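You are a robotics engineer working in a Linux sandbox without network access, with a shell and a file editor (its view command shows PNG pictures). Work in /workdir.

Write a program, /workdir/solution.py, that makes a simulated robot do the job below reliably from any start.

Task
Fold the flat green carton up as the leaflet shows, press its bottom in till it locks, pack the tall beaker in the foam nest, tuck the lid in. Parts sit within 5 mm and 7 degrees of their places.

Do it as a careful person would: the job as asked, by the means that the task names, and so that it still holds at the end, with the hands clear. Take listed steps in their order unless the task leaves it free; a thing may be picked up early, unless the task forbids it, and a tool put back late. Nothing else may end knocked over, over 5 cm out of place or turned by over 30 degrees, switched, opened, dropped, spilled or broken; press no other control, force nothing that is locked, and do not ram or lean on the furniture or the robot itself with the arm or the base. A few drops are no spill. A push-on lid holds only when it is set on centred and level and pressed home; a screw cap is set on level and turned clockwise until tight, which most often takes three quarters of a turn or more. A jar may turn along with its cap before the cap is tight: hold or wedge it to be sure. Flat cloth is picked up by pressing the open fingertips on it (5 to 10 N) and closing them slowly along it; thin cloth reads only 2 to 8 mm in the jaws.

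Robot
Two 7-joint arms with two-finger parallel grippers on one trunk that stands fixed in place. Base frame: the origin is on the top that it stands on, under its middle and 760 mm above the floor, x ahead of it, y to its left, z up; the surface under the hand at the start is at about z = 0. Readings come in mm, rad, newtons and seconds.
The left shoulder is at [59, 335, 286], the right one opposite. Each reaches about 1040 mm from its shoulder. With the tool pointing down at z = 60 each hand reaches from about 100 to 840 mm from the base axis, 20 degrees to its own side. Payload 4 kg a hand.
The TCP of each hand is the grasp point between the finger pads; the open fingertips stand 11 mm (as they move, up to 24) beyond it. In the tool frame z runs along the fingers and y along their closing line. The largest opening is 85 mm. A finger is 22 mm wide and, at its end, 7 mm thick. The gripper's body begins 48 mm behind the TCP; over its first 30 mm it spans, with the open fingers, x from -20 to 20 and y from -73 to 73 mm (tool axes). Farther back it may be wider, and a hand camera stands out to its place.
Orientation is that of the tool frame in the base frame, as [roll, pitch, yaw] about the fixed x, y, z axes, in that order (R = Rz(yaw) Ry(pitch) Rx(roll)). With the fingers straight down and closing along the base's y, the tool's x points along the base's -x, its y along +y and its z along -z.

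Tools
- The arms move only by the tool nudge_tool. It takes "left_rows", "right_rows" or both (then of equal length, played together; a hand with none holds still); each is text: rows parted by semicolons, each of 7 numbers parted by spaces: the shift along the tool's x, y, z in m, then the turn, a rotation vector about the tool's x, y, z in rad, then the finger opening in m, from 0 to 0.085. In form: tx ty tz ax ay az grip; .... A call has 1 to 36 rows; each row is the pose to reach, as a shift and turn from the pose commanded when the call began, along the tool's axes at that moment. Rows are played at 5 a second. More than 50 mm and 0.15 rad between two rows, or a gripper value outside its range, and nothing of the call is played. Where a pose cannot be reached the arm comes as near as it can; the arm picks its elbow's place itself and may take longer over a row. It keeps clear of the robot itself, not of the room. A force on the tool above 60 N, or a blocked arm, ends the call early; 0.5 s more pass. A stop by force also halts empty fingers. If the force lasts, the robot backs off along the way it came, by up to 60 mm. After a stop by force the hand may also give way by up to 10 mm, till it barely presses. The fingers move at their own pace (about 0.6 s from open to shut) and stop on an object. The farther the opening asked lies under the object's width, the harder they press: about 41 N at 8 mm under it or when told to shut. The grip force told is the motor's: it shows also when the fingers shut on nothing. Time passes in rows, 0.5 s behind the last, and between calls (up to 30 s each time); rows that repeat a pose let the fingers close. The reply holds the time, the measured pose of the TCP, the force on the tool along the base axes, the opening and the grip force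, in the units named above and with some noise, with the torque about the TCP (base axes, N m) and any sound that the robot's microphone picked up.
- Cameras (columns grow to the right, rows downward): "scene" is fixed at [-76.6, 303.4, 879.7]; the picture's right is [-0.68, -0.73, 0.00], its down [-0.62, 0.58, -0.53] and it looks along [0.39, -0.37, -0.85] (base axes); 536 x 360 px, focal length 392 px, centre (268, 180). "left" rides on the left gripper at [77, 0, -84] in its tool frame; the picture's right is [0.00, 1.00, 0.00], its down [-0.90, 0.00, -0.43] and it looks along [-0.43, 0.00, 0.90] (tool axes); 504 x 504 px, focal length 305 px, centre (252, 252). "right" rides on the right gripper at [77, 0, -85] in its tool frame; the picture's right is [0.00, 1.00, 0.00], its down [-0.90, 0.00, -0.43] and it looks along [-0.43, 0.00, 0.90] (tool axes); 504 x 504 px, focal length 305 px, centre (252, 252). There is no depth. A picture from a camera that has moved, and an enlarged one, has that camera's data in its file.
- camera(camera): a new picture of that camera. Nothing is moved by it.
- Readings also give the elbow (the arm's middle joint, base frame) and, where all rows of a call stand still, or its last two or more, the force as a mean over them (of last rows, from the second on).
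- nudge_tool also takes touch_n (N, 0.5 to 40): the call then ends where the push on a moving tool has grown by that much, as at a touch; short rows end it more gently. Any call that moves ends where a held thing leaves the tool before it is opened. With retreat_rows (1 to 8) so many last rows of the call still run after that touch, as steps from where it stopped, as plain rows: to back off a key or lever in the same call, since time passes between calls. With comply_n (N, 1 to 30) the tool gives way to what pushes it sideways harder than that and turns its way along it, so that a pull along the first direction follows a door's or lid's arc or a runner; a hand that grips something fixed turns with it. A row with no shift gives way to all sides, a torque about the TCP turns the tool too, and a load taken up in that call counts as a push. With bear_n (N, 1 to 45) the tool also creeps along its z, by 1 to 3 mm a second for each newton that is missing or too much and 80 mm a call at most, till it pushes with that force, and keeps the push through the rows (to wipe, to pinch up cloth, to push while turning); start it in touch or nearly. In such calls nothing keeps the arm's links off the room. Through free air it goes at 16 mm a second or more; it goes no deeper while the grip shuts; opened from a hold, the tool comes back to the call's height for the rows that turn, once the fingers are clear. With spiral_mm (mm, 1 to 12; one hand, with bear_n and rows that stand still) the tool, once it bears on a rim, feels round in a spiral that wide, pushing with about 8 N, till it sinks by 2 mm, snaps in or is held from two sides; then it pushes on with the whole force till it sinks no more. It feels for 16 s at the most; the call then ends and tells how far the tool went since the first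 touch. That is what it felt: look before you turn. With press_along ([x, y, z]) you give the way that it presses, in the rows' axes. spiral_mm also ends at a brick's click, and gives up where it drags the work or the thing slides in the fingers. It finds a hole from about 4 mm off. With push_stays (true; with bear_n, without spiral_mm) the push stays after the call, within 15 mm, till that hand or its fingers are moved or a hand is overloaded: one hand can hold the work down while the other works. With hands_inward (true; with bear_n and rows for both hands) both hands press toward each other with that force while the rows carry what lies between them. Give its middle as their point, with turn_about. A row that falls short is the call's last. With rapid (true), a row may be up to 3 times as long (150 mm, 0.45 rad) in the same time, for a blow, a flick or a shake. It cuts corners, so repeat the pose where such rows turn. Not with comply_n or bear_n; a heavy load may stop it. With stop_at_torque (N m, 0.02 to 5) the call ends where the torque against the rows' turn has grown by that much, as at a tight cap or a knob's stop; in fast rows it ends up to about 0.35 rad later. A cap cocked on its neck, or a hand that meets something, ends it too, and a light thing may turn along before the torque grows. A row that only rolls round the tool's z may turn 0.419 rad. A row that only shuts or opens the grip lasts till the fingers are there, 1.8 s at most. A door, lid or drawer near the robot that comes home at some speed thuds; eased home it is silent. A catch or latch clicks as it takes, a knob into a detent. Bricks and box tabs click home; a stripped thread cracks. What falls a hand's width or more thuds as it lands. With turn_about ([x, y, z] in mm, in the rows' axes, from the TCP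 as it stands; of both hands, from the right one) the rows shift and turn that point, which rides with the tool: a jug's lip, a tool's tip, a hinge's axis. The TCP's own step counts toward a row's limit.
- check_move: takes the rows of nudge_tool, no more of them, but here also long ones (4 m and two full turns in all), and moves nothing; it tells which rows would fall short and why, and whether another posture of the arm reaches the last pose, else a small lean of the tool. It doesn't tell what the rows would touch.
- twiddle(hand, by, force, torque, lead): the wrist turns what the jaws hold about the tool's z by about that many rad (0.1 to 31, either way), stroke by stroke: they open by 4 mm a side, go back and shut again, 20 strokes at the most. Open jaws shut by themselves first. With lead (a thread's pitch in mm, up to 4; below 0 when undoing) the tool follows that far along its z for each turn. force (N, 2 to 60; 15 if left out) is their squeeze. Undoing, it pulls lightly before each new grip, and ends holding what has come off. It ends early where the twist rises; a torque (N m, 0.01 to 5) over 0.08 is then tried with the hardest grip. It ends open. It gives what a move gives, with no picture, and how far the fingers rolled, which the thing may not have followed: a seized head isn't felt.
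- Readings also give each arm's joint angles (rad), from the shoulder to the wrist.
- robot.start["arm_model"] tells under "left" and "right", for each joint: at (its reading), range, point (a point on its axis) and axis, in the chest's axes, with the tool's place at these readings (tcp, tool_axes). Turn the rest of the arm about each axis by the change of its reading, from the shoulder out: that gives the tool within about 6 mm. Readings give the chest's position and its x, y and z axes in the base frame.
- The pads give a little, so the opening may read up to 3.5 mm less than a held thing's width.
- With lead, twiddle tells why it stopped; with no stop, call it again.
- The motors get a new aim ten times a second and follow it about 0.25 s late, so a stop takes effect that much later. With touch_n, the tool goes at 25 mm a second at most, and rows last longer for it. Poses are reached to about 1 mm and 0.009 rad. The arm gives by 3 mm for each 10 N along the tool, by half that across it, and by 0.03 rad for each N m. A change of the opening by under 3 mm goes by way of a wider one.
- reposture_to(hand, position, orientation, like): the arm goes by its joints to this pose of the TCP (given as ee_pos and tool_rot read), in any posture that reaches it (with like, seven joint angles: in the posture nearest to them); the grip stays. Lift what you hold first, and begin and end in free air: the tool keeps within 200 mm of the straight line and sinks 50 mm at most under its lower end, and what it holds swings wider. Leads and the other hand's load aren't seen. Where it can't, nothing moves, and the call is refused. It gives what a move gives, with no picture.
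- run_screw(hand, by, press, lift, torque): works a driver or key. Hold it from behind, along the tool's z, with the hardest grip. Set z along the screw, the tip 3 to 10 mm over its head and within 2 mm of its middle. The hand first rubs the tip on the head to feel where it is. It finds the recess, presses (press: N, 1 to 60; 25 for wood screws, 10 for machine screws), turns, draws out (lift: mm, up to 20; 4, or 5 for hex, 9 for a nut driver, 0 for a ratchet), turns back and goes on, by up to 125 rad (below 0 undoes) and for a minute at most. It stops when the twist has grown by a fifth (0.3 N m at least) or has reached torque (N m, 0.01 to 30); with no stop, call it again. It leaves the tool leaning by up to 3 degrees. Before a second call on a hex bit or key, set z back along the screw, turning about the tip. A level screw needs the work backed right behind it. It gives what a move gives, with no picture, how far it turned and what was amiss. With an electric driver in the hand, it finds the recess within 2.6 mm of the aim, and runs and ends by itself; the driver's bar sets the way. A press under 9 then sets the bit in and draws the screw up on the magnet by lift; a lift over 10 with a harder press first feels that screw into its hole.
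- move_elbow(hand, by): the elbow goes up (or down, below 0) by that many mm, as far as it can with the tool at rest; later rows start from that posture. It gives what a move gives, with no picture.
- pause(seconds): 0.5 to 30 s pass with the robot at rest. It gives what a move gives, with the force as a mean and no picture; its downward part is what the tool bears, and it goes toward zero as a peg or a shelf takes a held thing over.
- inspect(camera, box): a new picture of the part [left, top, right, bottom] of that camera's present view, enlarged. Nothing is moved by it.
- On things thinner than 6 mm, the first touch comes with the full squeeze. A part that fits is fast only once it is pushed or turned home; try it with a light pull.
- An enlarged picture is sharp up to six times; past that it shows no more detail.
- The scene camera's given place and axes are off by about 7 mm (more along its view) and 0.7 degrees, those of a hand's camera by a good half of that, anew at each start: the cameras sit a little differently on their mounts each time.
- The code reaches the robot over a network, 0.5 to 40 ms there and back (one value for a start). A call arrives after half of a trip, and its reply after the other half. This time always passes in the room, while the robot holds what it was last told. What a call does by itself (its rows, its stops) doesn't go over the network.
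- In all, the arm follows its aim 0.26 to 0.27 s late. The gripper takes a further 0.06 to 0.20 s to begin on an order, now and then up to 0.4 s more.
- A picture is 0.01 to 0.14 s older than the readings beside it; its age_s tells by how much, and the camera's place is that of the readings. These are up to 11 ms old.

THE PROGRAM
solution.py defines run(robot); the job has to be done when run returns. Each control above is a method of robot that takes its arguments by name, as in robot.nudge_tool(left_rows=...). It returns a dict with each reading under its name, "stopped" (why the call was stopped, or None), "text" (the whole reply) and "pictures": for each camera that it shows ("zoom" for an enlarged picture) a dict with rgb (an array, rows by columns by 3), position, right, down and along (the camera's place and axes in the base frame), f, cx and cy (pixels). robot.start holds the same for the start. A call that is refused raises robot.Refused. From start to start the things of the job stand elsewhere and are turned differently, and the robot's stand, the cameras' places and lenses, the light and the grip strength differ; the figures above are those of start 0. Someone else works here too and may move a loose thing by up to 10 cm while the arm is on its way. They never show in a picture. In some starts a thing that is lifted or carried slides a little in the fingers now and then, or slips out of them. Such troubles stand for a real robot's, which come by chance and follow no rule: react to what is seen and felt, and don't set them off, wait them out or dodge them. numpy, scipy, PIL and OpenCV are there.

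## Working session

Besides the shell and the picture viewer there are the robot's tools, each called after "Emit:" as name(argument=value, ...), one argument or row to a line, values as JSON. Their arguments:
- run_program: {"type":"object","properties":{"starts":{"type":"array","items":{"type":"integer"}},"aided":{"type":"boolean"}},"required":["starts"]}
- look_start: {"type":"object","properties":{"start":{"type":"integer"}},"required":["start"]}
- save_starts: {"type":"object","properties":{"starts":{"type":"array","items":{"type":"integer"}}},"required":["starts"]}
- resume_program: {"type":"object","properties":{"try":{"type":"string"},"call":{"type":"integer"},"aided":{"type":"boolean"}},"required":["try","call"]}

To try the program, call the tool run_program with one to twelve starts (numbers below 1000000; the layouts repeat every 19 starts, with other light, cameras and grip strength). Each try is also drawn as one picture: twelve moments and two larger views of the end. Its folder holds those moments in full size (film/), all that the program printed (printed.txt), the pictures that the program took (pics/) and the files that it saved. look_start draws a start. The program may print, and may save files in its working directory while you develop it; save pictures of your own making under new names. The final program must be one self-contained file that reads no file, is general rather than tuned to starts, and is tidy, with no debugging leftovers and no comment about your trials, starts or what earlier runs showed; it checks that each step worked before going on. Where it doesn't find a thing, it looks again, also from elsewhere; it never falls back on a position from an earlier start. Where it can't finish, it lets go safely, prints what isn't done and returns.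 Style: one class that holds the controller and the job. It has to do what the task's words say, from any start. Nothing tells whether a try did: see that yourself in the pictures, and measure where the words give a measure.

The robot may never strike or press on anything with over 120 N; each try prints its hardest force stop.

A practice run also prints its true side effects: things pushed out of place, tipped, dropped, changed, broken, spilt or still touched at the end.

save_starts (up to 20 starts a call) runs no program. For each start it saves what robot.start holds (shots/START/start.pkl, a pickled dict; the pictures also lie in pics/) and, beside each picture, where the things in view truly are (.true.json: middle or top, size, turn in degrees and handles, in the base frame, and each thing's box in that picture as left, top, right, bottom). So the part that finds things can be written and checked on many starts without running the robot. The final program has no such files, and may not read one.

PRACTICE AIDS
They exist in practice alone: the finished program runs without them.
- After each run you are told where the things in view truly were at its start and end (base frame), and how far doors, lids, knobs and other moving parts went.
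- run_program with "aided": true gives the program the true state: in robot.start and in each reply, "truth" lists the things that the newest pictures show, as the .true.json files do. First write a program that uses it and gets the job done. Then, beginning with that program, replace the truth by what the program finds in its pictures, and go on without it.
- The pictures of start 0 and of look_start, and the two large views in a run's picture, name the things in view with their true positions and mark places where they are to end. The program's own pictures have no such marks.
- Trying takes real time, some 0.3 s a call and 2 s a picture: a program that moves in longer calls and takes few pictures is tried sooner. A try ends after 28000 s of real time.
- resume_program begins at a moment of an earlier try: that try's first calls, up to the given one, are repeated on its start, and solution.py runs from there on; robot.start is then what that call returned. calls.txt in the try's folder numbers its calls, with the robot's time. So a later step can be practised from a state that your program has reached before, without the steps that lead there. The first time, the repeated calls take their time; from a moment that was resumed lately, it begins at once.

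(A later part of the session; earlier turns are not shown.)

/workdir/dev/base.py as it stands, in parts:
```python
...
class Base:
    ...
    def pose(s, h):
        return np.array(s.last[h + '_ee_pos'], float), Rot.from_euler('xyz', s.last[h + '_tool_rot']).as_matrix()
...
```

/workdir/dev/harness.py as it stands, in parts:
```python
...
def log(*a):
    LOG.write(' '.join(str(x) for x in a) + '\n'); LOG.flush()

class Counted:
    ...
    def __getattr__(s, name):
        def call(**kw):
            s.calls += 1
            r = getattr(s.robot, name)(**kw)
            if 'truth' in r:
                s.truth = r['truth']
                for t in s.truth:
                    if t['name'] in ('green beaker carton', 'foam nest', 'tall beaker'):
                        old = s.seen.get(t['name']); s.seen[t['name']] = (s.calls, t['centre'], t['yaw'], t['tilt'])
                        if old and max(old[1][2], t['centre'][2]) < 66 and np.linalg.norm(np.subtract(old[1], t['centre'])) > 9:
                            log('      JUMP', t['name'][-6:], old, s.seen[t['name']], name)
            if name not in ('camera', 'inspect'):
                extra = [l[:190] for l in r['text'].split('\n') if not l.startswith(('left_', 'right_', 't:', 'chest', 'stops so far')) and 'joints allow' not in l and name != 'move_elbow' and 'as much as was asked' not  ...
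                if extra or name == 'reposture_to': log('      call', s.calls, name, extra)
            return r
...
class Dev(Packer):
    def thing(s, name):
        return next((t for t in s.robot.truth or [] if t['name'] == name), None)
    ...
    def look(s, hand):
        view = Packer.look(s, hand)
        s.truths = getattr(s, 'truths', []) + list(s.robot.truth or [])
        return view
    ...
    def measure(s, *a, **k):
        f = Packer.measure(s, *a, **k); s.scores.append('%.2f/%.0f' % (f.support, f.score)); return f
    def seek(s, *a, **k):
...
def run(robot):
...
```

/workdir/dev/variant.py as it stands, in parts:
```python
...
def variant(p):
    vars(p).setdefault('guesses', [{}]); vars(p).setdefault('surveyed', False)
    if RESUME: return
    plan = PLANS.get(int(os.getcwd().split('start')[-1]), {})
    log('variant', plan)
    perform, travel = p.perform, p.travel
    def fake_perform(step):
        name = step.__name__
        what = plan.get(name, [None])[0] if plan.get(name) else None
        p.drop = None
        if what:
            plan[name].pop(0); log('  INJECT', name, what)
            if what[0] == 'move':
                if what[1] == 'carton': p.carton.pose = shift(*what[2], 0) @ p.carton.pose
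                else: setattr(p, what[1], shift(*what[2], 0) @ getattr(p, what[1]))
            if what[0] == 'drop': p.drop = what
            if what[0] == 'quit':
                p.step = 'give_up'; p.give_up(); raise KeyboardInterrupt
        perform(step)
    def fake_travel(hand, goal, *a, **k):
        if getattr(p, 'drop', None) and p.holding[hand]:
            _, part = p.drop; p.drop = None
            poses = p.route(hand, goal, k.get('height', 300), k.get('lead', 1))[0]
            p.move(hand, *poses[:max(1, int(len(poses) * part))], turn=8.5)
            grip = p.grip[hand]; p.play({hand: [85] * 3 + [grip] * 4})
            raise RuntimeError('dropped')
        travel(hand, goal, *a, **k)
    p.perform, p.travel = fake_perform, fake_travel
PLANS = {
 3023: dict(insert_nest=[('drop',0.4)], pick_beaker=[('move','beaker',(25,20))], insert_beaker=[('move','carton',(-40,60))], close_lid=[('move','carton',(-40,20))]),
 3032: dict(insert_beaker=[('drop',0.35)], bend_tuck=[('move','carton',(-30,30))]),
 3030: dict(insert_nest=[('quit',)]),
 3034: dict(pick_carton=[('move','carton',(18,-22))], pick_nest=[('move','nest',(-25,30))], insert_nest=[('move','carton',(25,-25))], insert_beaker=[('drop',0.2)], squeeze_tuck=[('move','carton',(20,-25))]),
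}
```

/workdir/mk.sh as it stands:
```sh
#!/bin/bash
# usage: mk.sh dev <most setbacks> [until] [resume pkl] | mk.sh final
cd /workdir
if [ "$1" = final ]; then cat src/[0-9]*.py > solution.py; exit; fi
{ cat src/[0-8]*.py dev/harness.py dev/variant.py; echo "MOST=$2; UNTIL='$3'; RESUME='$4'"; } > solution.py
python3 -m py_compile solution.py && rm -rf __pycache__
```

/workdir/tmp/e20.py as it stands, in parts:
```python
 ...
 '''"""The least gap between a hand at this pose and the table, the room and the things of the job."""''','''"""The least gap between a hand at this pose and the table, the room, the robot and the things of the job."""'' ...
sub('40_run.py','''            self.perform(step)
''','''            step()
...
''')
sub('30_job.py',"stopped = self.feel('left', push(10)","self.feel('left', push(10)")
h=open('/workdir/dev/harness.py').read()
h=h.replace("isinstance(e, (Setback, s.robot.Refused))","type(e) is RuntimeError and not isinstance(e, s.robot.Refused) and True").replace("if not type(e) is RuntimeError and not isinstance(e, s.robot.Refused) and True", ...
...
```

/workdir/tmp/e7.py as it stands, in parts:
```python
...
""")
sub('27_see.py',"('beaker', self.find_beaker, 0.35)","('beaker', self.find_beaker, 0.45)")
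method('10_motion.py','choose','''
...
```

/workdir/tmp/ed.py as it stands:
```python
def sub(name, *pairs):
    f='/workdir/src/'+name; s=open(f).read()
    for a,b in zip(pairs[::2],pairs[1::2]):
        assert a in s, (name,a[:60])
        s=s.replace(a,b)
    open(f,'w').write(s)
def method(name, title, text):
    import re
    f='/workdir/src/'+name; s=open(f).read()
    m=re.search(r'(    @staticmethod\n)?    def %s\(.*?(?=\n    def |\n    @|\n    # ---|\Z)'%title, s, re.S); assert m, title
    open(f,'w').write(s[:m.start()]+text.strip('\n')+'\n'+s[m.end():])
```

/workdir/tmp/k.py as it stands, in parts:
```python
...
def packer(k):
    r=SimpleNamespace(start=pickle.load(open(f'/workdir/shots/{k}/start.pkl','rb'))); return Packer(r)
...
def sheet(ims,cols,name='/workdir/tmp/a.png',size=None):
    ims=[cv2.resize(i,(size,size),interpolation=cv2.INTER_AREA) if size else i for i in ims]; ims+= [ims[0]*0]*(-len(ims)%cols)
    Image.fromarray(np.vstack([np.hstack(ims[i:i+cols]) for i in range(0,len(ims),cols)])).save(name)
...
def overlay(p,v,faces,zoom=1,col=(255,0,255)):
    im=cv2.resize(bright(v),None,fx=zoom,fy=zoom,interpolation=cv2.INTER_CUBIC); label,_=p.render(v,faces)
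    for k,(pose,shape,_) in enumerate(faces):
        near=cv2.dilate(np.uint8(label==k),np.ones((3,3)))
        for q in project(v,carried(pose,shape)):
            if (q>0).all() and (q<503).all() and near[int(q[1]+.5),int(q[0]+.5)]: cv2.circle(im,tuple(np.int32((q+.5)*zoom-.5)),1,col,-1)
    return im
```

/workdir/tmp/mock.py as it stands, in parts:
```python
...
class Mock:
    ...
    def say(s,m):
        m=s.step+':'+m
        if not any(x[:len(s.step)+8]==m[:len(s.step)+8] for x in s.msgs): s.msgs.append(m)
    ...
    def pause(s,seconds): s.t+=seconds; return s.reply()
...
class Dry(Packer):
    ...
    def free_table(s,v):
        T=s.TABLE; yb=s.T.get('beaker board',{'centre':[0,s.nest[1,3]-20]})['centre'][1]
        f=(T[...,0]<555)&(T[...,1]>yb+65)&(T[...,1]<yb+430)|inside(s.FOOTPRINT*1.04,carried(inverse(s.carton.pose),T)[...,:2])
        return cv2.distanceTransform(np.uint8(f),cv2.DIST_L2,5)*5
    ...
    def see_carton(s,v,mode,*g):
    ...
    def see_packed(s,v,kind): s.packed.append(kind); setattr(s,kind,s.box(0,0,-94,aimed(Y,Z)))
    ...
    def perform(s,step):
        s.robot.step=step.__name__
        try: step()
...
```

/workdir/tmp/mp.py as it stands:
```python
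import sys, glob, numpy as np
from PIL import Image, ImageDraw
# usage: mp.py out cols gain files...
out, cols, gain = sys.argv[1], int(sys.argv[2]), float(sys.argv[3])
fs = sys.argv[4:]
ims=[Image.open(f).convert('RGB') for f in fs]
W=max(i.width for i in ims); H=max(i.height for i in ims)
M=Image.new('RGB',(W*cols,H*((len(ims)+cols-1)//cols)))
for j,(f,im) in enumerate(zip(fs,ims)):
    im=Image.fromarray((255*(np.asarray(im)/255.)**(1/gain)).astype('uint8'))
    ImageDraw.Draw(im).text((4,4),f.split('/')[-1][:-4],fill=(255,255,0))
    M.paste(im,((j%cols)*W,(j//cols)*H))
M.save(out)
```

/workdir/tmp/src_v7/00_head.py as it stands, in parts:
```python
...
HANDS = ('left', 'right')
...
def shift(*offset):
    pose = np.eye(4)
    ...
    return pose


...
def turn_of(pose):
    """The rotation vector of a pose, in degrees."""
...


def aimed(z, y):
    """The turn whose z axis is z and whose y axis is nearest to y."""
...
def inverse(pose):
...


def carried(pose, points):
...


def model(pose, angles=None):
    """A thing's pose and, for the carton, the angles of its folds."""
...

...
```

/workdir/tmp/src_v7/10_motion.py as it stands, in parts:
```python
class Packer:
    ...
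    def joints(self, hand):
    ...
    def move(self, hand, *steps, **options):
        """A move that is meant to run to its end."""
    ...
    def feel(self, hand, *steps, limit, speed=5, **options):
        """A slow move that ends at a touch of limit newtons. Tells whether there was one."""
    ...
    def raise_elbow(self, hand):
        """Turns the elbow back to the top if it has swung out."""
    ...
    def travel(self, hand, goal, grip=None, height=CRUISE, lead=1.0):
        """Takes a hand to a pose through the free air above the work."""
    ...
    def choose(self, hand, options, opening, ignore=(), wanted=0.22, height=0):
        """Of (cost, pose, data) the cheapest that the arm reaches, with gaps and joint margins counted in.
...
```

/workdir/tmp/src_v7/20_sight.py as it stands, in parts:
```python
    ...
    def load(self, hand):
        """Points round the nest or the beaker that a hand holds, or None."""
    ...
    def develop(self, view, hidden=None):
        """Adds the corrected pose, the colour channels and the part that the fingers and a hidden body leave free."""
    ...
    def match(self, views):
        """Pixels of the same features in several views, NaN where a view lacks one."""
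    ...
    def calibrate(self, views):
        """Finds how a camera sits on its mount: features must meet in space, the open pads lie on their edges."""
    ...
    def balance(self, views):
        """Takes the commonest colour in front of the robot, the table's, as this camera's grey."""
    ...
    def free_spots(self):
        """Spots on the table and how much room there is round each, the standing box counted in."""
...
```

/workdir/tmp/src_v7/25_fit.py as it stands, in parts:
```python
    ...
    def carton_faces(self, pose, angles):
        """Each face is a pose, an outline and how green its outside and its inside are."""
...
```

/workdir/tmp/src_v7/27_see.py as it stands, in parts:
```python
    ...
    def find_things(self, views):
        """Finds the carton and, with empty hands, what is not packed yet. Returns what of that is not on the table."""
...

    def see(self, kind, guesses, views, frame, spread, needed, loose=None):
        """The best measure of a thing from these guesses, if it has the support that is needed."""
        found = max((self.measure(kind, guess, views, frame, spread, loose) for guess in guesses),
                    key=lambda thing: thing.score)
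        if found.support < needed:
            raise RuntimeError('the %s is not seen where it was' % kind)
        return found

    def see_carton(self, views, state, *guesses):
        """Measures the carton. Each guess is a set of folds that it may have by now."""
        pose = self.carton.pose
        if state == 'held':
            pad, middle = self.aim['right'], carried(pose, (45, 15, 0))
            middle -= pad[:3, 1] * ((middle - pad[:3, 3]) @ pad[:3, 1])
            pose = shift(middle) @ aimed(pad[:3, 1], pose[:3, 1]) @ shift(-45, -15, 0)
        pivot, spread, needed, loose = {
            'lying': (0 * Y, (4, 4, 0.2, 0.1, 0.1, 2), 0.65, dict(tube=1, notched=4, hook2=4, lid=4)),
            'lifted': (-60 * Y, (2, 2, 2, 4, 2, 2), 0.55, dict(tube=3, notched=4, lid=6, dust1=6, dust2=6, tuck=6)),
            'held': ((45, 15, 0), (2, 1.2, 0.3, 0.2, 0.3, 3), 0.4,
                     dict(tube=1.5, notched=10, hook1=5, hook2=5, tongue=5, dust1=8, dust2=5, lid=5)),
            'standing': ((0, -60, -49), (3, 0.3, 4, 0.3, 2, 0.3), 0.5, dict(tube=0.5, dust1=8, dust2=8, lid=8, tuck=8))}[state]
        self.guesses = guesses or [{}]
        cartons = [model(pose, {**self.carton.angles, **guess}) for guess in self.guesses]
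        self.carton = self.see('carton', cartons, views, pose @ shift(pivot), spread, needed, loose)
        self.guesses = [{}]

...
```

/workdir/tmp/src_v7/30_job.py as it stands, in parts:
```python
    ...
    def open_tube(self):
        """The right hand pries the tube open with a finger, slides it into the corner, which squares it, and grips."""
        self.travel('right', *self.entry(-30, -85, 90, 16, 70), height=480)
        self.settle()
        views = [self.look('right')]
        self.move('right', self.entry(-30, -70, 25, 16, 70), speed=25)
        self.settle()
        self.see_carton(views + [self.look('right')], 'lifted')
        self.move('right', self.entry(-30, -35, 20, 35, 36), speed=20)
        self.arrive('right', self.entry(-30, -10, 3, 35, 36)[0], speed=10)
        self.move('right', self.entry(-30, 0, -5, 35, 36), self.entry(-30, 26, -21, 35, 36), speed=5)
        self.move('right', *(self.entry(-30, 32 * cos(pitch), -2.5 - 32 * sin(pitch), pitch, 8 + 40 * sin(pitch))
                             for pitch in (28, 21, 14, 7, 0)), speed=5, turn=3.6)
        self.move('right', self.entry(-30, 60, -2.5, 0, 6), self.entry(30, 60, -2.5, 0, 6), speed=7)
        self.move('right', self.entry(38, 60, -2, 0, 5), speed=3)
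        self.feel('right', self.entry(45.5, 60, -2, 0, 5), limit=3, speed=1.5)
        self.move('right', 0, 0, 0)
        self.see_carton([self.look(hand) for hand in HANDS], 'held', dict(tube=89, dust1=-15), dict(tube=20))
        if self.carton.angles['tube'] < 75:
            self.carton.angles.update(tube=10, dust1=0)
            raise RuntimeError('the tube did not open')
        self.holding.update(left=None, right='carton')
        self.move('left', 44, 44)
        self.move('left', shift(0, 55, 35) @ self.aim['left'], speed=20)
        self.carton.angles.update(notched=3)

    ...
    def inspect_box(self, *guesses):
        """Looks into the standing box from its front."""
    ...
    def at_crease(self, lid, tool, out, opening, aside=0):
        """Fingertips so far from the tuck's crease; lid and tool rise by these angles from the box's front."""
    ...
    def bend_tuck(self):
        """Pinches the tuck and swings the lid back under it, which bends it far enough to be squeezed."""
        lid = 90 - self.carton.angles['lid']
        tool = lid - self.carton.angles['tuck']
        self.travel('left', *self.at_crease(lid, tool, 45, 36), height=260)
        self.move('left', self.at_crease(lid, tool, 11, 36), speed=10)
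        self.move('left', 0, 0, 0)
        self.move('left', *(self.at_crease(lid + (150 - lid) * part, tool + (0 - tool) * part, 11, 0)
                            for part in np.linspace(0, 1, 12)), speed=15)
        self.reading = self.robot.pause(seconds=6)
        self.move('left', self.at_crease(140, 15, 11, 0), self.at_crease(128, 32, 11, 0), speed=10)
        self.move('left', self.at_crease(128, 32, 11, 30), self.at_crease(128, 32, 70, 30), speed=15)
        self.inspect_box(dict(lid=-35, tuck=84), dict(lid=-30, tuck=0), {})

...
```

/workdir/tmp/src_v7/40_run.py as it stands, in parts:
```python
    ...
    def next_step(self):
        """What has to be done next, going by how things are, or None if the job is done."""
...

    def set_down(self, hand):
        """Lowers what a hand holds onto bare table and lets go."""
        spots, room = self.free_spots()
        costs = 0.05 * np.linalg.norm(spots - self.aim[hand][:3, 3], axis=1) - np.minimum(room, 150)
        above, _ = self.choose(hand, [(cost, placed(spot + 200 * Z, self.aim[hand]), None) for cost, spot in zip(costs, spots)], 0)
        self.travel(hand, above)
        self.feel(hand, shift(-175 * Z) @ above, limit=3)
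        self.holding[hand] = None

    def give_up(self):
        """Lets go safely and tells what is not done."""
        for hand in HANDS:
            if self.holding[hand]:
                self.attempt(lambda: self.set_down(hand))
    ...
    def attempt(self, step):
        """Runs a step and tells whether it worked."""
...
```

```bash
cd /workdir; cat tmp/mock.py
```

```text
# kinematic dry run of the job on the saved layouts
exec(open('/workdir/tmp/k.py').read())
import traceback
class Mock:
    class Refused(Exception): pass
    def __init__(s,k):
        s.start=pickle.load(open(f'/workdir/shots/{k}/start.pkl','rb')); s.k=Packer(SimpleNamespace(start=s.start))
        s.q={h:s.k.joints(h) for h in HANDS}; s.pose=dict(s.k.aim); s.g={h:85. for h in HANDS}; s.t=0; s.msgs=[]; s.step=''; s.n=0; s.dy=max(0,truths(k).get('foam nest',{'centre':[0,0]})['centre'][1]+60); s.op=dict(s.g)
    def reply(s,stopped=None):
        r=dict(t=s.t,stopped=stopped,text=''); s.n+=1
        for h in HANDS:
            r.update({h+'_ee_pos':s.pose[h][:3,3].tolist(),h+'_tool_rot':Rotation.from_matrix(s.pose[h][:3,:3]).as_euler('xyz').tolist(),h+'_wrist_force':[0,0,0],h+'_opening':s.op[h],h+'_finger_force':0,h+'_joint angles':s.q[h].tolist()})
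        return r
    def say(s,m):
        m=s.step+':'+m
        if not any(x[:len(s.step)+8]==m[:len(s.step)+8] for x in s.msgs): s.msgs.append(m)
    def nudge_tool(s,**kw):
        for h in HANDS:
            if h+'_rows' not in kw: continue
            R=np.array([[float(x) for x in r.split()] for r in kw[h+'_rows'].split(';')]); assert len(R)<=36
            P=[s.pose[h]@shift(r[:3]*1000)@spin(np.degrees(r[3:6])) for r in R]
            for a,b in zip([s.pose[h]]+P,P):
                assert np.linalg.norm((a-b)[:3,3])<50 and np.linalg.norm(turn_of(inverse(a)@b))<8.59
                s.q[h],m=s.k.follow(h,s.q[h],[b])
                if m<0.0: s.say(f'{h[0]}limit {m:.2f} {b[:3,3].round()} q{np.argmax(abs(s.q[h])/[3.05,2.2,3.05,2.53,3.05,2.04,3.05])+1}')
                pts=s.k.chain(h,s.q[h])[1]
                if pts[:,1].max()>520+s.dy: s.say(f'{h[0]}window {pts[:,1].max():.0f}')
            s.pose[h]=P[-1]; g=R[-1,6]*1000; assert 0<=R[:,6].min() and R[:,6].max()<=.085
            if abs(g-s.g[h])>.1: s.op[h]={(48,15):26,(42,8):16,(80,48):56,(85,48):56 if s.step=='pick_tipped' else 48,(5,0):3 if s.step=='squeeze_tuck' else 0}.get((round(s.g[h]),round(g)),g)
            s.g[h]=g
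        s.t+=len(R)*.2+.5
        if kw.get('touch_n')==5 and s.step=='insert_beaker': return s.reply('force')
        return s.reply('force' if kw.get('touch_n')==4 and s.step=='pick_carton' else None)
    def pause(s,seconds): s.t+=seconds; return s.reply()
    def move_elbow(s,hand,by):
        for _ in range(40): s.q[hand]=s.q[hand]+s.k.joint_step(hand,s.q[hand],s.pose[hand],rise=.4)[0]
        s.t+=2; return s.reply()
    def reposture_to(s,hand,position,orientation,like=None):
        s.say(f'{hand[0]}REPOSTURE {np.round(position)}'); s.pose[hand]=shift(position); s.pose[hand][:3,:3]=Rotation.from_euler('xyz',orientation).as_matrix(); s.q[hand]=np.array(like); s.t+=14; return s.reply()
class Dry(Packer):
    def look(s,h): s.looks+=1; return SimpleNamespace(hand=h)
    def balance(s,v): pass
    def calibrate(s,v): s.misfit[v[0].hand]=0
    def develop(s,v): return v
    def free_table(s,v):
        T=s.TABLE; yb=s.T.get('beaker board',{'centre':[0,s.nest[1,3]-20]})['centre'][1]
        f=(T[...,0]<555)&(T[...,1]>yb+65)&(T[...,1]<yb+430)|inside(s.FOOTPRINT*1.04,carried(inverse(s.carton.pose),T)[...,:2])
        return cv2.distanceTransform(np.uint8(f),cv2.DIST_L2,5)*5
    def find_things(s,v):
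        T=s.T; t=T.get('green beaker carton',dict(centre=[210,190,0],yaw=0))
        s.carton=SimpleNamespace(pose=shift(t['centre'])@spin(Z*t['yaw'])@shift(96.8,0,8),angles=dict(tube=4,notched=0,hook1=0,hook2=0,tongue=0,dust1=0,dust2=0,lid=0,tuck=0))
        n=T.get('foam nest',dict(centre=[200,-50,32],yaw=10)); s.nest=shift(n['centre'])@spin(Z*n['yaw'])
        b=T.get('tall beaker',dict(centre=[350,-50,54],tilt=0)); s.beaker=shift(b['centre'])@spin(Z*b.get('yaw',0)*(b['tilt']==90))@spin(Y*b['tilt'])
        if b['tilt']>20 and False: s.beaker=shift(340,-100,54)
    def see_carton(s,v,mode,*g):
        if g: s.carton.angles.update(g[{'fold_bottom':len(g)//3 if len(g)==3 and len(g[0])==1 else len(g)==2}.get(s.robot.step,0)])
    def see_packed(s,v,kind): s.packed.append(kind); setattr(s,kind,s.box(0,0,-94,aimed(Y,Z)))
    def see_nest(s,*a,**k): pass
    def see_lock(s,*a): pass
    def see_beaker(s,*a,**k): pass
    def develop(s,v,h=None): return v
    def plan_pick(s,w):
        o=Packer.plan_pick(s,w); s.robot.msgs.append('%d,%d,%d,%d'%(*o[0][:2],o[1],o[2])); return o
    def perform(s,step):
        s.robot.step=step.__name__
        try: step()
        except Setback as e: s.robot.msgs.append(s.robot.step+' SETBACK '+str(e)); raise KeyboardInterrupt
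def randomise(T,seed):
    g=np.random.default_rng(seed); T=dict(T); n=T.get('foam nest',dict(centre=[200,-50,32])); c=T.get('green beaker carton',dict(centre=[210,190,0],yaw=0))
    mid=carried(shift(c['centre'])@spin(Z*c['yaw']),(40,20,0))+np.r_[g.uniform(-25,25,2),0]; yaw=g.uniform(-180,180)
    T['green beaker carton']=dict(centre=mid-carried(spin(Z*yaw),(40,20,0)),yaw=yaw)
    T['foam nest']=dict(centre=n['centre']+np.r_[g.uniform(-30,30,2),0],yaw=g.uniform(-180,180))
    b=T['tall beaker']['centre']; kind=g.integers(3)
    if kind==0: T['tall beaker']=dict(centre=np.r_[b[:2]+g.uniform(-50,50,2),54],tilt=0,yaw=0)
    if kind==1: T['tall beaker']=dict(centre=np.r_[g.uniform(250,430),n['centre'][1]+g.uniform(-200,-110),29],tilt=90,yaw=g.uniform(-180,180))
    if kind==2: T['tall beaker']=dict(centre=np.r_[g.uniform(330,430),b[1]+g.uniform(-90,60),29],tilt=90,yaw=g.uniform(-180,180))
    return T
if __name__=='__main__':
  for k in (map(int,sys.argv[1:]) if sys.argv[1:] else range(19)):
    r=Mock(k%19); p=Dry(r); p.T=truths(k%19); p.looks=0; t0=time.time()
    if k>18: p.T=randomise(p.T,k)
    try: p.work()
    except KeyboardInterrupt: pass
    b=p.T['tall beaker']; m=[x for x in r.msgs if ':' in x or 'SET' in x]
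    if m or not p.finished or k<19: print(k,p.finished,round(r.t),'cpu%d'%(time.time()-t0),np.int32(b['centre'][:2]),b['tilt'],round(b.get('yaw',0)),' | '.join(m).replace('. ',' ').replace('  ',' '))
```

View /workdir/runs/059_start4002/film/11_394s.png

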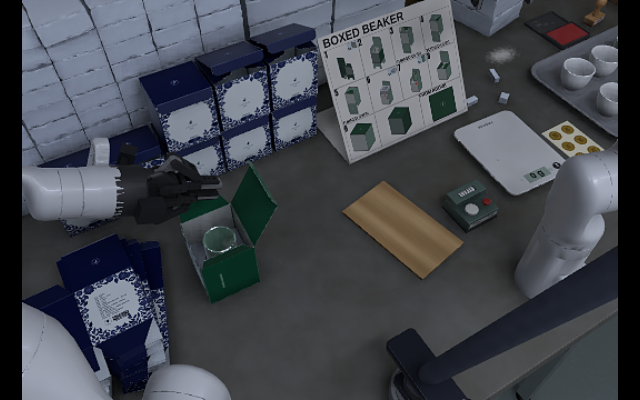

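```bash
cd /workdir; export OMP_NUM_THREADS=1 OPENBLAS_NUM_THREADS=1; python3 - <<'EOF'
s=open('tmp/mock.py').read()
s=s.replace("if pts[:,1].max()>520+s.dy: s.say(f'{h[0]}window {pts[:,1].max():.0f}')","""if h=='left':
                    s.far[s.step]=max(s.far.get(s.step,(0,0)),(round(pts[3,1]),round(pts[5,1]))); s.trace.append(pts[3].round())
                    s.wrist[s.step]=max(s.wrist.get(s.step,0),round(pts[5,1]))""")
s=s.replace("s.op=dict(s.g)","s.op=dict(s.g); s.far={}; s.wrist={}; s.trace=[]; s.raised=0")
s=s.replace("s.t+=2; return","s.t+=2; s.raised+=1; return")
s=s.replace("def free_table(s,v):","def free_table(s,v,glare=0):")
s=s.replace("    def see_carton(s,v,mode,*g):","        return []\n    def see_carton(s,v,mode,*g):")
s=s.replace("def see_packed(s,v,kind): s.packed","def see_packed(s,kind): s.inspect_box(); s.packed")
s=s.replace("def perform(s,step):","def attempt(s,step):").replace("try: step()","try: step(); return True").replace("except Setback as","except RuntimeError as")
s=s.replace("(85,48):56 if s.step=='pick_tipped' else 48","(85,48):56 if s.step=='pick_tipped_beaker' else 48")
s=s.replace("    b=p.T['tall beaker']; m=","    p.finished=p.next_step() is None; b=p.T['tall beaker']; m=")
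s=s.replace("round(b.get('yaw',0)),","round(b.get('yaw',0)),'up',r.raised,{k[:9]:v[0] for k,v in r.far.items() if v[0]>450},{k[:9]:v for k,v in r.wrist.items() if v>470},")
open('tmp/mock.py','w').write(s)
EOF
cat > tmp/el.py <<'EOF'
import sys; __name__='x'; exec(open('/workdir/tmp/mock.py').read())
for f in sys.argv[1:]:
    d=pickle.load(open(f,'rb')); r=Mock(12); p=Dry(r); p.looks=0; vars(p).update({k:v for k,v in d.items()})
    r.q={h:p.joints(h) for h in HANDS}; r.pose=dict(p.aim); r.g=dict(p.grip); r.step=d['step']
    getattr(p,d['step'])(); print(np.int32(r.trace)[::3].tolist(), r.raised)
EOF
python3 tmp/el.py runs/059_start4002/ckpt_189_bend_tuck.pkl; python3 tmp/mock.py | cut -c1-330
```

```text
[[78, 328, 706], [87, 322, 706], [98, 313, 705], [113, 302, 702], [129, 288, 699], [137, 283, 697], [140, 281, 696], [132, 296, 699], [148, 317, 697], [250, 348, 661], [386, 412, 538], [377, 407, 552], [284, 361, 641], [244, 352, 664], [225, 363, 672], [170, 350, 692], [138, 339, 699], [113, 333, 703], [97, 331, 705], [88, 330, 706]] 0
0 True 341 cpu2 [344 -71] 0 -138 up 4 {} {'fold_bott': 476} pick_carton:llimit -0.01 [367 27 251.] q7
1 True 351 cpu2 [333 -46] 0 85 up 4 {'fold_bott': 452, 'bend_tuck': 470} {'survey': 582, 'fold_bott': 476} 
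2 True 337 cpu2 [ 418 -169] 0 -132 up 4 {'fold_bott': 497} {'fold_bott': 476} 
3 True 383 cpu2 [478 -95] 41 85 up 8 {'survey': 456, 'fold_bott': 465, 'bend_tuck': 459} {'fold_bott': 476} 
4 True 376 cpu4 [ 320 -261] 89 2 up 6 {} {'fold_bott': 476} stand_beaker:rlimit -0.00 [406  5 82.] q7
5 True 347 cpu2 [323  46] 0 -111 up 3 {'fold_bott': 454, 'bend_tuck': 464} {'survey': 573, 'fold_bott': 476} 
6 True 339 cpu2 [389  11] 0 137 up 4 {'bend_tuck': 455} {'survey': 488, 'fold_bott': 476} 
7 True 351 cpu2 [371  66] 0 52 up 3 {'fold_bott': 473} {'survey': 474, 'fold_bott': 476, 'bend_tuck': 478} 
8 True 354 cpu2 [439 134] 0 -166 up 3 {} {'survey': 473, 'fold_bott': 476, 'stand_box': 504, 'bend_tuck': 518} 
9 True 356 cpu2 [ 340 -157] 0 87 up 8 {'fold_bott': 527} {'fold_bott': 476} 
10 True 348 cpu2 [326 -71] 0 -165 up 4 {'fold_bott': 482} {'fold_bott': 476} 
11 True 344 cpu2 [336  36] 0 90 up 3 {} {'fold_bott': 476} 
12 True 332 cpu2 [ 393 -141] 0 -90 up 4 {'fold_bott': 482} {'fold_bott': 476} 
13 True 337 cpu2 [366  45] 0 104 up 4 {'fold_bott': 499} {'fold_bott': 476} 
14 True 345 cpu2 [351  91] 0 -157 up 3 {'fold_bott': 475, 'bend_tuck': 521} {'survey': 562, 'fold_bott': 476, 'stand_box': 499, 'bend_tuck': 513} 
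15 True 330 cpu2 [372  25] 0 92 up 3 {} {'fold_bott': 476} 
16 True 340 cpu2 [303 -68] 0 -70 up 5 {'survey': 512, 'fold_bott': 475} {'fold_bott': 476} 
17 True 362 cpu2 [319  87] 0 69 up 4 {'fold_bott': 505, 'bend_tuck': 495} {'pick_cart': 476, 'fold_bott': 476, 'stand_box': 499, 'bend_tuck': 513} 
18 True 404 cpu3 [ 467 -102] 54 -108 up 8 {'fold_bott': 474, 'bend_tuck': 476} {'fold_bott': 476} 
```

```bash
cd /workdir; export OMP_NUM_THREADS=1 OPENBLAS_NUM_THREADS=1; cat runs/058_start4011/pics/066_right.json | tr -d '\n ' | cut -c1-500; echo; cat > tmp/rp.py <<'EOF'
exec(open('/workdir/tmp/k.py').read())
def replay(run):
    k=int(run.split('start')[1]); p=packer(k%19); P=f'/workdir/runs/{run}/pics/'
    names=sorted(f.split('/')[-1][:-4] for f in glob.glob(P+'*.png') if not f.split('/')[-1].startswith('000'))
    def view(name,opening=85):
        j=json.load(open(P+name+'.json')); j=j.get('camera_data',j); g=lambda *ks: next(j[k] for k in ks if k in j)
        given=shift(g('position'))@aimed(g('along','forward'),np.array(g('down'),float)); hand=name.split('_')[1]
        v=SimpleNamespace(hand=hand,rgb=np.asarray(Image.open(P+name+'.png').convert('RGB')),given=given,focal=g('f'),centre=np.array([g('cx'),g('cy')])-.5,opening=opening)
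        p.aim[hand]=given@inverse(p.MOUNT)
        return p.develop(v) if hand in p.table_colour else v
    views=[view(n) for n in names[:8]]
    for own in (views[::2],views[1::2]):
        p.balance(own); p.calibrate([p.develop(v) for v in own])
    return p,view,[p.develop(v) for v in views],names
EOF
cat > tmp/t1.py <<'EOF'
exec(open('/workdir/tmp/rp.py').read())
p,view,views,names=replay('058_start4011'); print(p.misfit); p.find_things(views)
m=p.measure
def measure(*a,**k):
    f=m(*a,**k); print('  %.2f/%.0f'%(f.support,f.score),f.pose[:3,3],{k:round(v) for k,v in f.angles.items() if abs(v)>2}); p.last=getattr(p,'last',[])+[f]; return f
p.measure=measure
p.carton.pose=p.AIR.copy(); p.carton.angles.update(tube=10,notched=9)
p.see_carton([view('047_right',70),view('051_right',70)],'lifted')
vs=[view('065_left',26),view('066_right',.7)]
try: p.see_carton(vs,'held',dict(tube=89,dust1=-15),dict(tube=20))
except RuntimeError as e: print(e)
f=p.last[-2]; sheet([overlay(p,v,p.carton_faces(f.pose,f.angles)) for v in vs],2)
EOF
python3 tmp/t1.py
```

```text
{"position":[286.1,-142.3,393.6],"right":[-0.0181,-0.1394,0.9901],"down":[0.8639,-0.5007,-0.0547],"along":[0.5033,0.8544,0.1294],"f":305.2,"cx":252.0,"cy":252.0,"age_s":0.024}

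{'left': np.float64(0.09024059273569662), 'right': np.float64(0.12709442770608348)}
  0.97/344 [417.1 -44.7 408.8] {'tube': 10, 'notched': 17, 'lid': -3}
  0.26/6 [416.4 -43.2 409.9] {'tube': 89, 'notched': 18, 'dust1': -15, 'lid': -3}
  0.22/4 [416.4 -43.3 409.9] {'tube': 20, 'notched': 17, 'lid': -3}
the carton is not seen where it was
```

View /workdir/tmp/a.png

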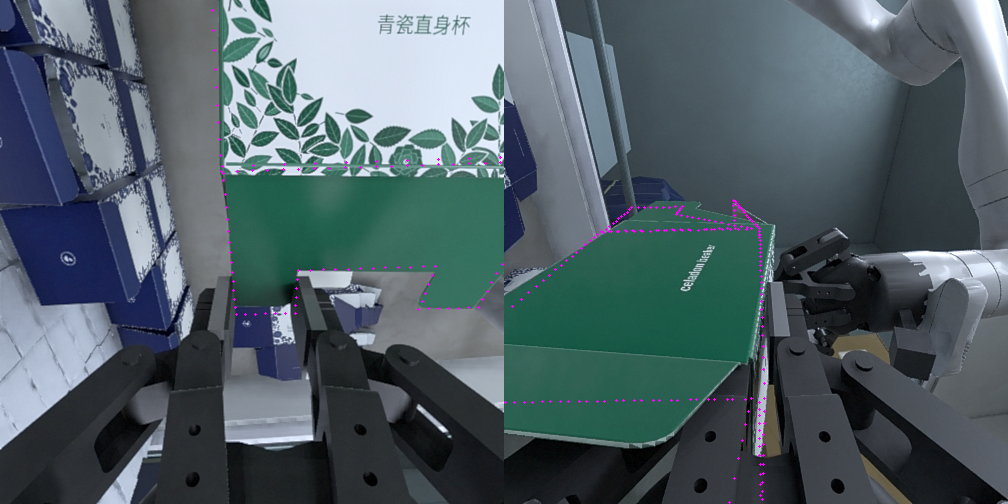

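```bash
cd /workdir; export OMP_NUM_THREADS=1 OPENBLAS_NUM_THREADS=1; cat >> tmp/t1.py <<'EOF'
base=p.last[-2]; base=model(base.pose,{**base.angles,'tube':89})
print('wide')
for dx in (-8,-4,0,4,8):
  for tube in (82,89):
    g=model(base.pose@shift(dx*X),{**base.angles,'tube':tube})
    f=p.measure('carton',g,vs,g.pose@shift(45,15,0),(2,2,1,1,1,3),dict(tube=3,notched=10,hook1=5,dust1=8)); d=inverse(base.pose)@f.pose; print('     ',dx,tube,d[:3,3],turn_of(d))
f=max(p.last[-10:],key=lambda f:f.score); sheet([overlay(p,v,p.carton_faces(f.pose,f.angles)) for v in vs],2)
EOF
python3 tmp/t1.py | paste - - | cut -c1-200; grep -h -A2 "^open_tube" runs/04[1367]*/log.txt runs/05[12]*/log.txt | grep held | sed -E 's/.*held //; s/err.*//' | tr -s ' ' | sort | head -30 | tr '\n' ';'
```

```text
{'left': np.float64(0.09024059273569662), 'right': np.float64(0.12709442770608348)}	  0.97/344 [417.1 -44.7 408.8] {'tube': 10, 'notched': 17, 'lid': -3}
  0.26/6 [416.4 -43.2 409.9] {'tube': 89, 'notched': 18, 'dust1': -15, 'lid': -3}	  0.22/4 [416.4 -43.3 409.9] {'tube': 20, 'notched': 17, 'lid': -3}
the carton is not seen where it was	wide
  0.85/71 [414.8 -39.5 411.3] {'tube': 88, 'notched': 31, 'dust1': -15, 'lid': -3}	      -8 82 [ 1.8 -3.7  0.8] [-4.5 -1.8 -1.5]
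  0.92/85 [413.9 -39.7 412.1] {'tube': 89, 'notched': 32, 'dust1': -15, 'lid': -3}	      -8 89 [ 2.7 -3.6  1.7] [-5.1 -0.9 -1.9]
  0.93/87 [413.6 -39.7 412.1] {'tube': 89, 'notched': 32, 'dust1': -15, 'lid': -3}	      -4 82 [ 3.1 -3.6  1.7] [-5.1 -0.8 -2.2]
  0.93/83 [413.5 -39.9 412.8] {'tube': 89, 'notched': 32, 'dust1': -15, 'lid': -3}	      -4 89 [ 3.1 -3.5  2.5] [-5.  -0.7 -2.2]
  0.94/88 [413.2 -39.9 412.4] {'tube': 89, 'notched': 32, 'dust1': -15, 'lid': -3}	      0 82 [ 3.4 -3.4  2.1] [-5.1 -0.6 -2.3]
  0.95/87 [413.1 -40.  412.8] {'tube': 89, 'notched': 32, 'dust1': -15, 'lid': -3}	      0 89 [ 3.4 -3.4  2.4] [-5.  -0.4 -2.4]
  0.95/86 [412.9 -40.1 413. ] {'tube': 89, 'notched': 32, 'dust1': -15, 'lid': -3}	      4 82 [ 3.7 -3.3  2.6] [-4.9 -0.4 -2.5]
  0.95/89 [412.8 -40.2 412.9] {'tube': 89, 'notched': 31, 'dust1': -15, 'lid': -3}	      4 89 [ 3.8 -3.2  2.6] [-5.  -0.2 -2.6]
  0.94/87 [412.3 -40.3 413.1] {'tube': 89, 'notched': 31, 'dust1': -15, 'lid': -3}	      8 82 [ 4.3 -3.1  2.8] [-4.7 -0.1 -2.8]
  0.95/89 [412.2 -40.4 413.5] {'tube': 89, 'notched': 31, 'dust1': -15, 'lid': -3}	      8 89 [ 4.3 -3.   3.2] [-4.7  0.2 -2.8]
0.59/32 0.30/9 moved [ 1. -1. 0.] tube=90 dust1=-15;0.59/35 0.29/9 moved [ 2. -3. 2.] tube=90 dust1=-15;0.70/47 0.30/9 moved [ 3. -3. 1.] tube=90 dust1=-15;0.74/48 0.29/6 moved [ 4. -0. 0.] tube=91 dust1=-15;0.75/53 0.33/10 moved [ 4. 1. -0.] tube=92 dust1=-15;0.83/64 0.48/18 moved [4. 0. 0.] ;0.83/66 0.45/21 moved [5. 1. 0.] tube=91 dust1=-15;0.84/65 0.42/14 moved [ 5. 0. -0.] ;0.85/67 0.44/15 moved [ 4. -0. 0.] tube=91 dust1=-15;0.85/67 0.47/19 moved [ 3. -1. 0.] ;0.87/77 0.33/10 moved [ 5. 1. -0.] tube=92 dust1=-15;0.88/76 0.52/22 moved [3. 0. 0.] ;0.88/81 0.35/14 moved [ 4. -2. 0.] tube=88 dust1=-15;0.89/74 0.45/18 moved [ 4. -0. -0.]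 tube=92 dust1=-15;0.89/74 0.55/24 moved [3. 0. 0.] ;0.89/80 0.48/22 moved [4. 1. 0.] tube=91 dust1=-15;0.89/82 0.49/24 moved [3. 1. 0.] ;0.90/74 0.45/19 moved [ 3. -0. 0.] ;0.90/78 0.46/21 moved [ 4. 0. -0.] tube=92 dust1=-15;0.90/79 0.42/19 moved [ 3. -1. 0.] ;0.90/81 0.42/20 moved [ 4. 1. -0.] tube=92 dust1=-15;0.90/82 0.43/20 moved [ 4. -0. 0.] tube=91 dust1=-15;0.91/76 0.38/13 moved [ 4. 1. -0.] ;0.91/78 0.53/24 moved [ 3. -1. 0.] ;0.91/79 0.49/21 moved [ 4. 0. -0.] tube=92 dust1=-15;0.91/80 0.54/26 moved [3. 1. 0.] ;0.91/81 0.50/24 moved [ 3. -0. 0.] ;0.92/79 0.48/21 moved [4. 0. 0.] tube=91 dust1=-15;0.92/80 0.45/19 moved [4. 1. 0.] ;0.92/80 0.52/23 moved [4. 0. 0.] ;
```

```bash
cd /workdir; P=runs/058_start4012; ls $P/pics | grep png | tail -32 | tr '\n' ' '; sed -n 184,204p $P/calls.txt | tr '\n' ';'; ls $P/film | tr '\n' ' '
```

```text
094_left.png 109_right.png 112_left.png 115_left.png 125_right.png 128_left.png 132_left.png 138_left.png 159_left.png 168_left.png 174_left.png 185_left.png 198_left.png 204_right.png 221_right.png 226_left.png 240_left.png 241_right.png 245_left.png 246_right.png 249_left.png 250_right.png 254_left.png 255_right.png 260_left.png 264_left.png 275_left.png 287_left.png 298_left.png 307_left.png 323_left.png 333_left.png 184 337.4 s pause;185 337.4 s camera;186 341.3 s nudge_tool;187 345.7 s nudge_tool;188 346.7 s pause;189 346.8 s camera;190 348.4 s nudge_tool;191 349.4 s pause;192 350.2 s nudge_tool;193 351.7 s nudge_tool;194 353.3 s nudge_tool;195 354.3 s pause;196 356.7 s nudge_tool;197 360.2 s nudge_tool;198 361.9 s move_elbow;199 365.3 s nudge_tool;200 366.8 s nudge_tool;201 367.9 s pause;202 367.9 s camera;203 368.0 s camera;204 369.8 s nudge_tool;00_0s.png 01_35s.png 02_61s.png 03_82s.png 04_107s.png 05_134s.png 06_175s.png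 07_226s.png 08_281s.png 09_347s.png 10_436s.png 11_532s.png 
```

```bash
cd /workdir; P=runs/058_start4012/pics; python3 tmp/mp.py tmp/a.png 4 1.4 $P/221_right.png $P/226_left.png $P/241_right.png $P/264_left.png; python3 -c "
from PIL import Image; i=Image.open('/workdir/tmp/a.png'); i.resize((1512,378)).save('/workdir/tmp/a.png')"; for n in 221_right 226_left 264_left; do cat $P/$n.json | tr -d '\n ' | cut -c1-40; echo; done
```

```text
{"position":[387.1,-41.5,75.5],"right":[

{"position":[233.6,142.4,285.1],"right":

{"position":[262.0,10.8,284.5],"right":[
```

View /workdir/tmp/a.png

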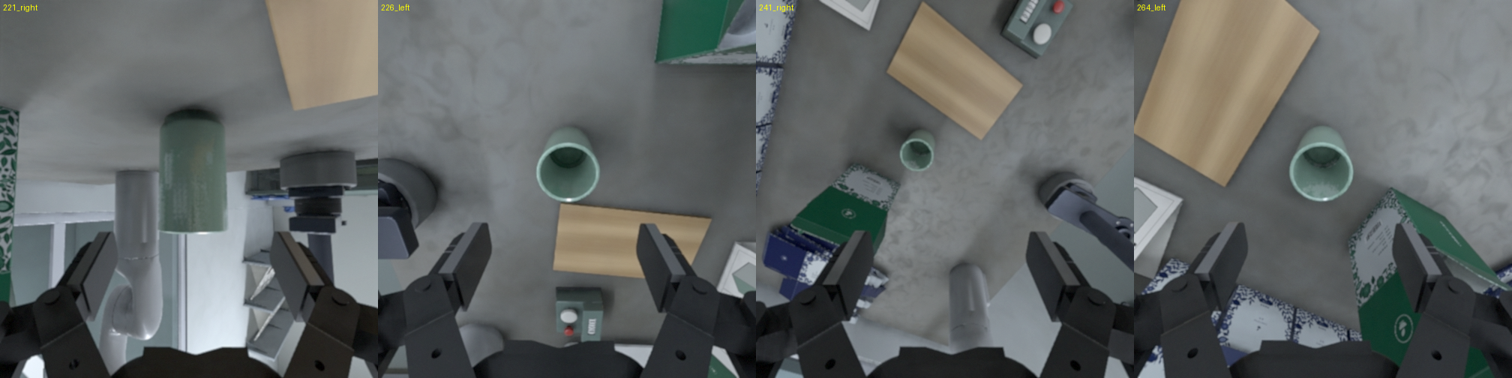

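```bash
cd /workdir; cat > tmp/e21.py <<'EOF'
import sys; sys.path.insert(0,'/workdir/tmp')
from ed import *
method('27_see.py','see','''
    def see(self, kind, guesses, views, frame, spread, needed, loose=None):
        """The best measure of a thing from these guesses. If its support is poor, the thing is sought more widely."""
        def best(scale):
            return max((self.measure(kind, guess, views, frame, np.multiply(spread, scale), loose) for guess in guesses),
                       key=lambda thing: thing.score)

        found = best(1)
        if found.support < needed + 0.2:
            wide = best(3)
            if wide.support > max(needed, found.support) + 0.15:
                found = wide
        if found.support < needed:
            raise RuntimeError('the %s is not seen where it was' % kind)
        return found
''')
sub('27_see.py',"if state == 'held':\n            pad","if state in ('shared', 'held'):\n            pad",
"""            'held': ((45, 15, 0), (2, 1.2""","""            'shared': ((45, 15, 0), (3, 2, 1.5, 2, 0.7, 3), 0.5, dict(tube=2, notched=10, hook1=5, dust1=8)),
            'held': ((45, 15, 0), (2, 1.2""")
sub('30_job.py',"for hand in HANDS], 'held', dict(tube=89","for hand in HANDS], 'shared', dict(tube=89",
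"[self.look('right')], 'lifted')","[self.look('right')], 'lifted', *(dict(tube=angle) for angle in (10, 40, 70)))",
"""            self.carton.angles.update(tube=10, dust1=0)
""","""            self.carton.angles.update(dust1=0)
""",
"""        self.move('left', *(self.at_crease(lid + (150 - lid) * part, tool + (0 - tool) * part, 11, 0)
                            for part in np.linspace(0, 1, 12)), speed=15)
        self.reading = self.robot.pause(seconds=6)
""","""        for parts in np.linspace(0, 1, 12).reshape(3, 4):
            self.move('left', *(self.at_crease(lid + (150 - lid) * part, tool * (1 - part), 11, 0) for part in parts), speed=15)
            self.raise_elbow('left')
        self.reading = self.robot.pause(seconds=5)
""")
method('40_run.py','set_down','''
    def set_down(self, hand):
        """Lowers what a hand holds onto bare table and lets go."""
        middle = carried(self.carton.pose, (-30, 25, 0)) if self.holding[hand] == 'carton' else self.aim[hand][:3, 3]
        spots, room = self.free_spots()
        costs = 0.05 * np.linalg.norm(spots - middle, axis=1) - np.minimum(room, 150)
        options = [(cost, shift((spot - middle)[:2], 200 - self.aim[hand][2, 3]) @ self.aim[hand], None)
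                   for cost, spot in zip(costs, spots)]
        above, _ = self.choose(hand, options, 0)
        self.travel(hand, above)
        self.feel(hand, shift(-175 * Z) @ above, limit=3)
        self.holding[hand] = None
''')
h=open('/workdir/dev/harness.py').read()
h=h.replace("""            if name not in ('camera', 'inspect'):
""","""            if name not in ('camera', 'inspect'):
                if name != 'pause' and r['left_elbow'][1] > 450: log('      ELBOW', s.calls, name, np.int32(r['left_elbow']))
""").replace("'stops so far'))","'stops so far', 'hardest press'))")
open('/workdir/dev/harness.py','w').write(h)
EOF
python3 tmp/e21.py; export OMP_NUM_THREADS=1 OPENBLAS_NUM_THREADS=1; cat > tmp/t2.py <<'EOF'
exec(open('/workdir/tmp/k.py').read())
import re
# every logged measure whose support was poor, plus the hand-over ones: old result against new
part=int(sys.argv[1]); n=0
for f in sorted(glob.glob('runs/04[1-9]*/log.txt')+glob.glob('runs/05*/log.txt')):
    for l in open(f):
        m=re.match(r'    see c(\d+) (cart|nest|beak) ',l)
        if not m: continue
        sc=re.findall(r'([01]\.\d\d)/(\d+)',l)
        if not sc: continue
        sup=float(max(sc,key=lambda x:int(x[1]))[0]); kind={'cart':'carton','nest':'nest','beak':'beaker'}[m.group(2)]
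        try: pk=f[:-7]+'see_%03d_%s.pkl'%(int(m.group(1)),kind); d=pickle.load(open(pk,'rb'))
        except Exception: continue
        shared=d['step']=='open_tube' and d['args'][0]=='held'
        lim={'carton':.72,'nest':.4 if d['kw'] else .8,'beaker':.62}[kind]
        if not(shared or sup<lim) or not d['truth'] or (kind=='beaker' and not d['args']): continue
        n+=1
        if n%2!=part: continue
        p,views,d=load(pk); p.holding={'left':None,'right':None}; got=[]
        see=p.see
        def spy(*a,**k):
            r=see(*a,**k); got.append(r); return r
        p.see=spy
        try: getattr(p,'see_'+kind)(views,*(('shared',)+d['args'][1:] if shared else d['args']),**d['kw'])
        except RuntimeError: print(pk[5:],'FAIL',sup); continue
        r=got[0]
        if kind=='carton':
            e=None if d['pose'] is None else (inverse(d['pose'])@r.pose)[:3,3]; ang={k:(round(v),round(d['angles'][k])) for k,v in r.angles.items() if abs(d['angles'].get(k,v)-v)>6}
        else:
            t=thing(d,{'nest':'foam nest','beaker':'tall beaker'}[kind]); e=t and r.pose[:3,3]-t['centre']; ang=''
        if shared:
            if r.support<.8 or (e is not None and abs(e).max()>2.6) or abs(r.angles['tube']-89)>5: print(pk[5:],'shared',sup,'%.2f'%r.support,e,round(r.angles['tube']))
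        elif abs(r.support-sup)>.1: print(pk[5:],d['args'][:1],sup,'%.2f'%r.support,e,ang)
print('n',n)
EOF
(timeout 560 python3 tmp/t2.py 0 > tmp/o0.txt 2>&1 & timeout 560 python3 tmp/t2.py 1 > tmp/o1.txt 2>&1; wait); cat tmp/o0.txt tmp/o1.txt | cut -c1-170
```

```text
051_start3008/see_026_carton.pkl ('lying',) 0.7 0.89 [-0.2 -0.5 -0.7] {}
051_start3013/see_107_carton.pkl FAIL 0.47
051_start3013/see_180_carton.pkl FAIL 0.45
052_start3023/see_201_beaker.pkl ('aslant',) 0.44 0.90 [  3.9 -10.8   2.2] 
n 113
042_start1011/see_163_beaker.pkl ('aslant',) 0.32 0.84 [-0.8  0.5  0.2] 
051_start3004/see_030_carton.pkl ('lying',) 0.25 0.96 [-0.3  1.1 -0.4] {}
051_start3004/see_173_nest.pkl () 0.02 0.95 [0.1 0.1 0.1] 
051_start3013/see_082_carton.pkl FAIL 0.48
051_start3013/see_154_carton.pkl FAIL 0.53
052_start3023/see_309_carton.pkl ('standing',) 0.24 0.91 [ 2.7  0.6 -0.9] {}
n 113
```

```bash
cd /workdir; python3 - <<'EOF'
v=open('dev/variant.py').read()
v=v.replace("            if what[0] == 'drop': p.drop = what\n","            if what[0] == 'drop': p.drop = what\n            if what[0] == 'blind': p.blind = what[1]\n")
v=v.replace("    p.perform, p.travel = fake_perform, fake_travel\n","""    see_carton = p.see_carton
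    def fake_see(views, state, *g):
        if getattr(p, 'blind', None) == state: p.blind = None; raise RuntimeError('blinded')
        see_carton(views, state, *g)
    p.perform, p.travel, p.see_carton = fake_perform, fake_travel, fake_see
""")
v=v[:v.index('PLANS = {')]+"""PLANS = {
 5021: dict(open_tube=[('blind','shared')]),
 5022: dict(open_tube=[('quit',)]),
}
"""
open('dev/variant.py','w').write(v)
EOF
./mk.sh dev 4
```

```text
(no output)
```

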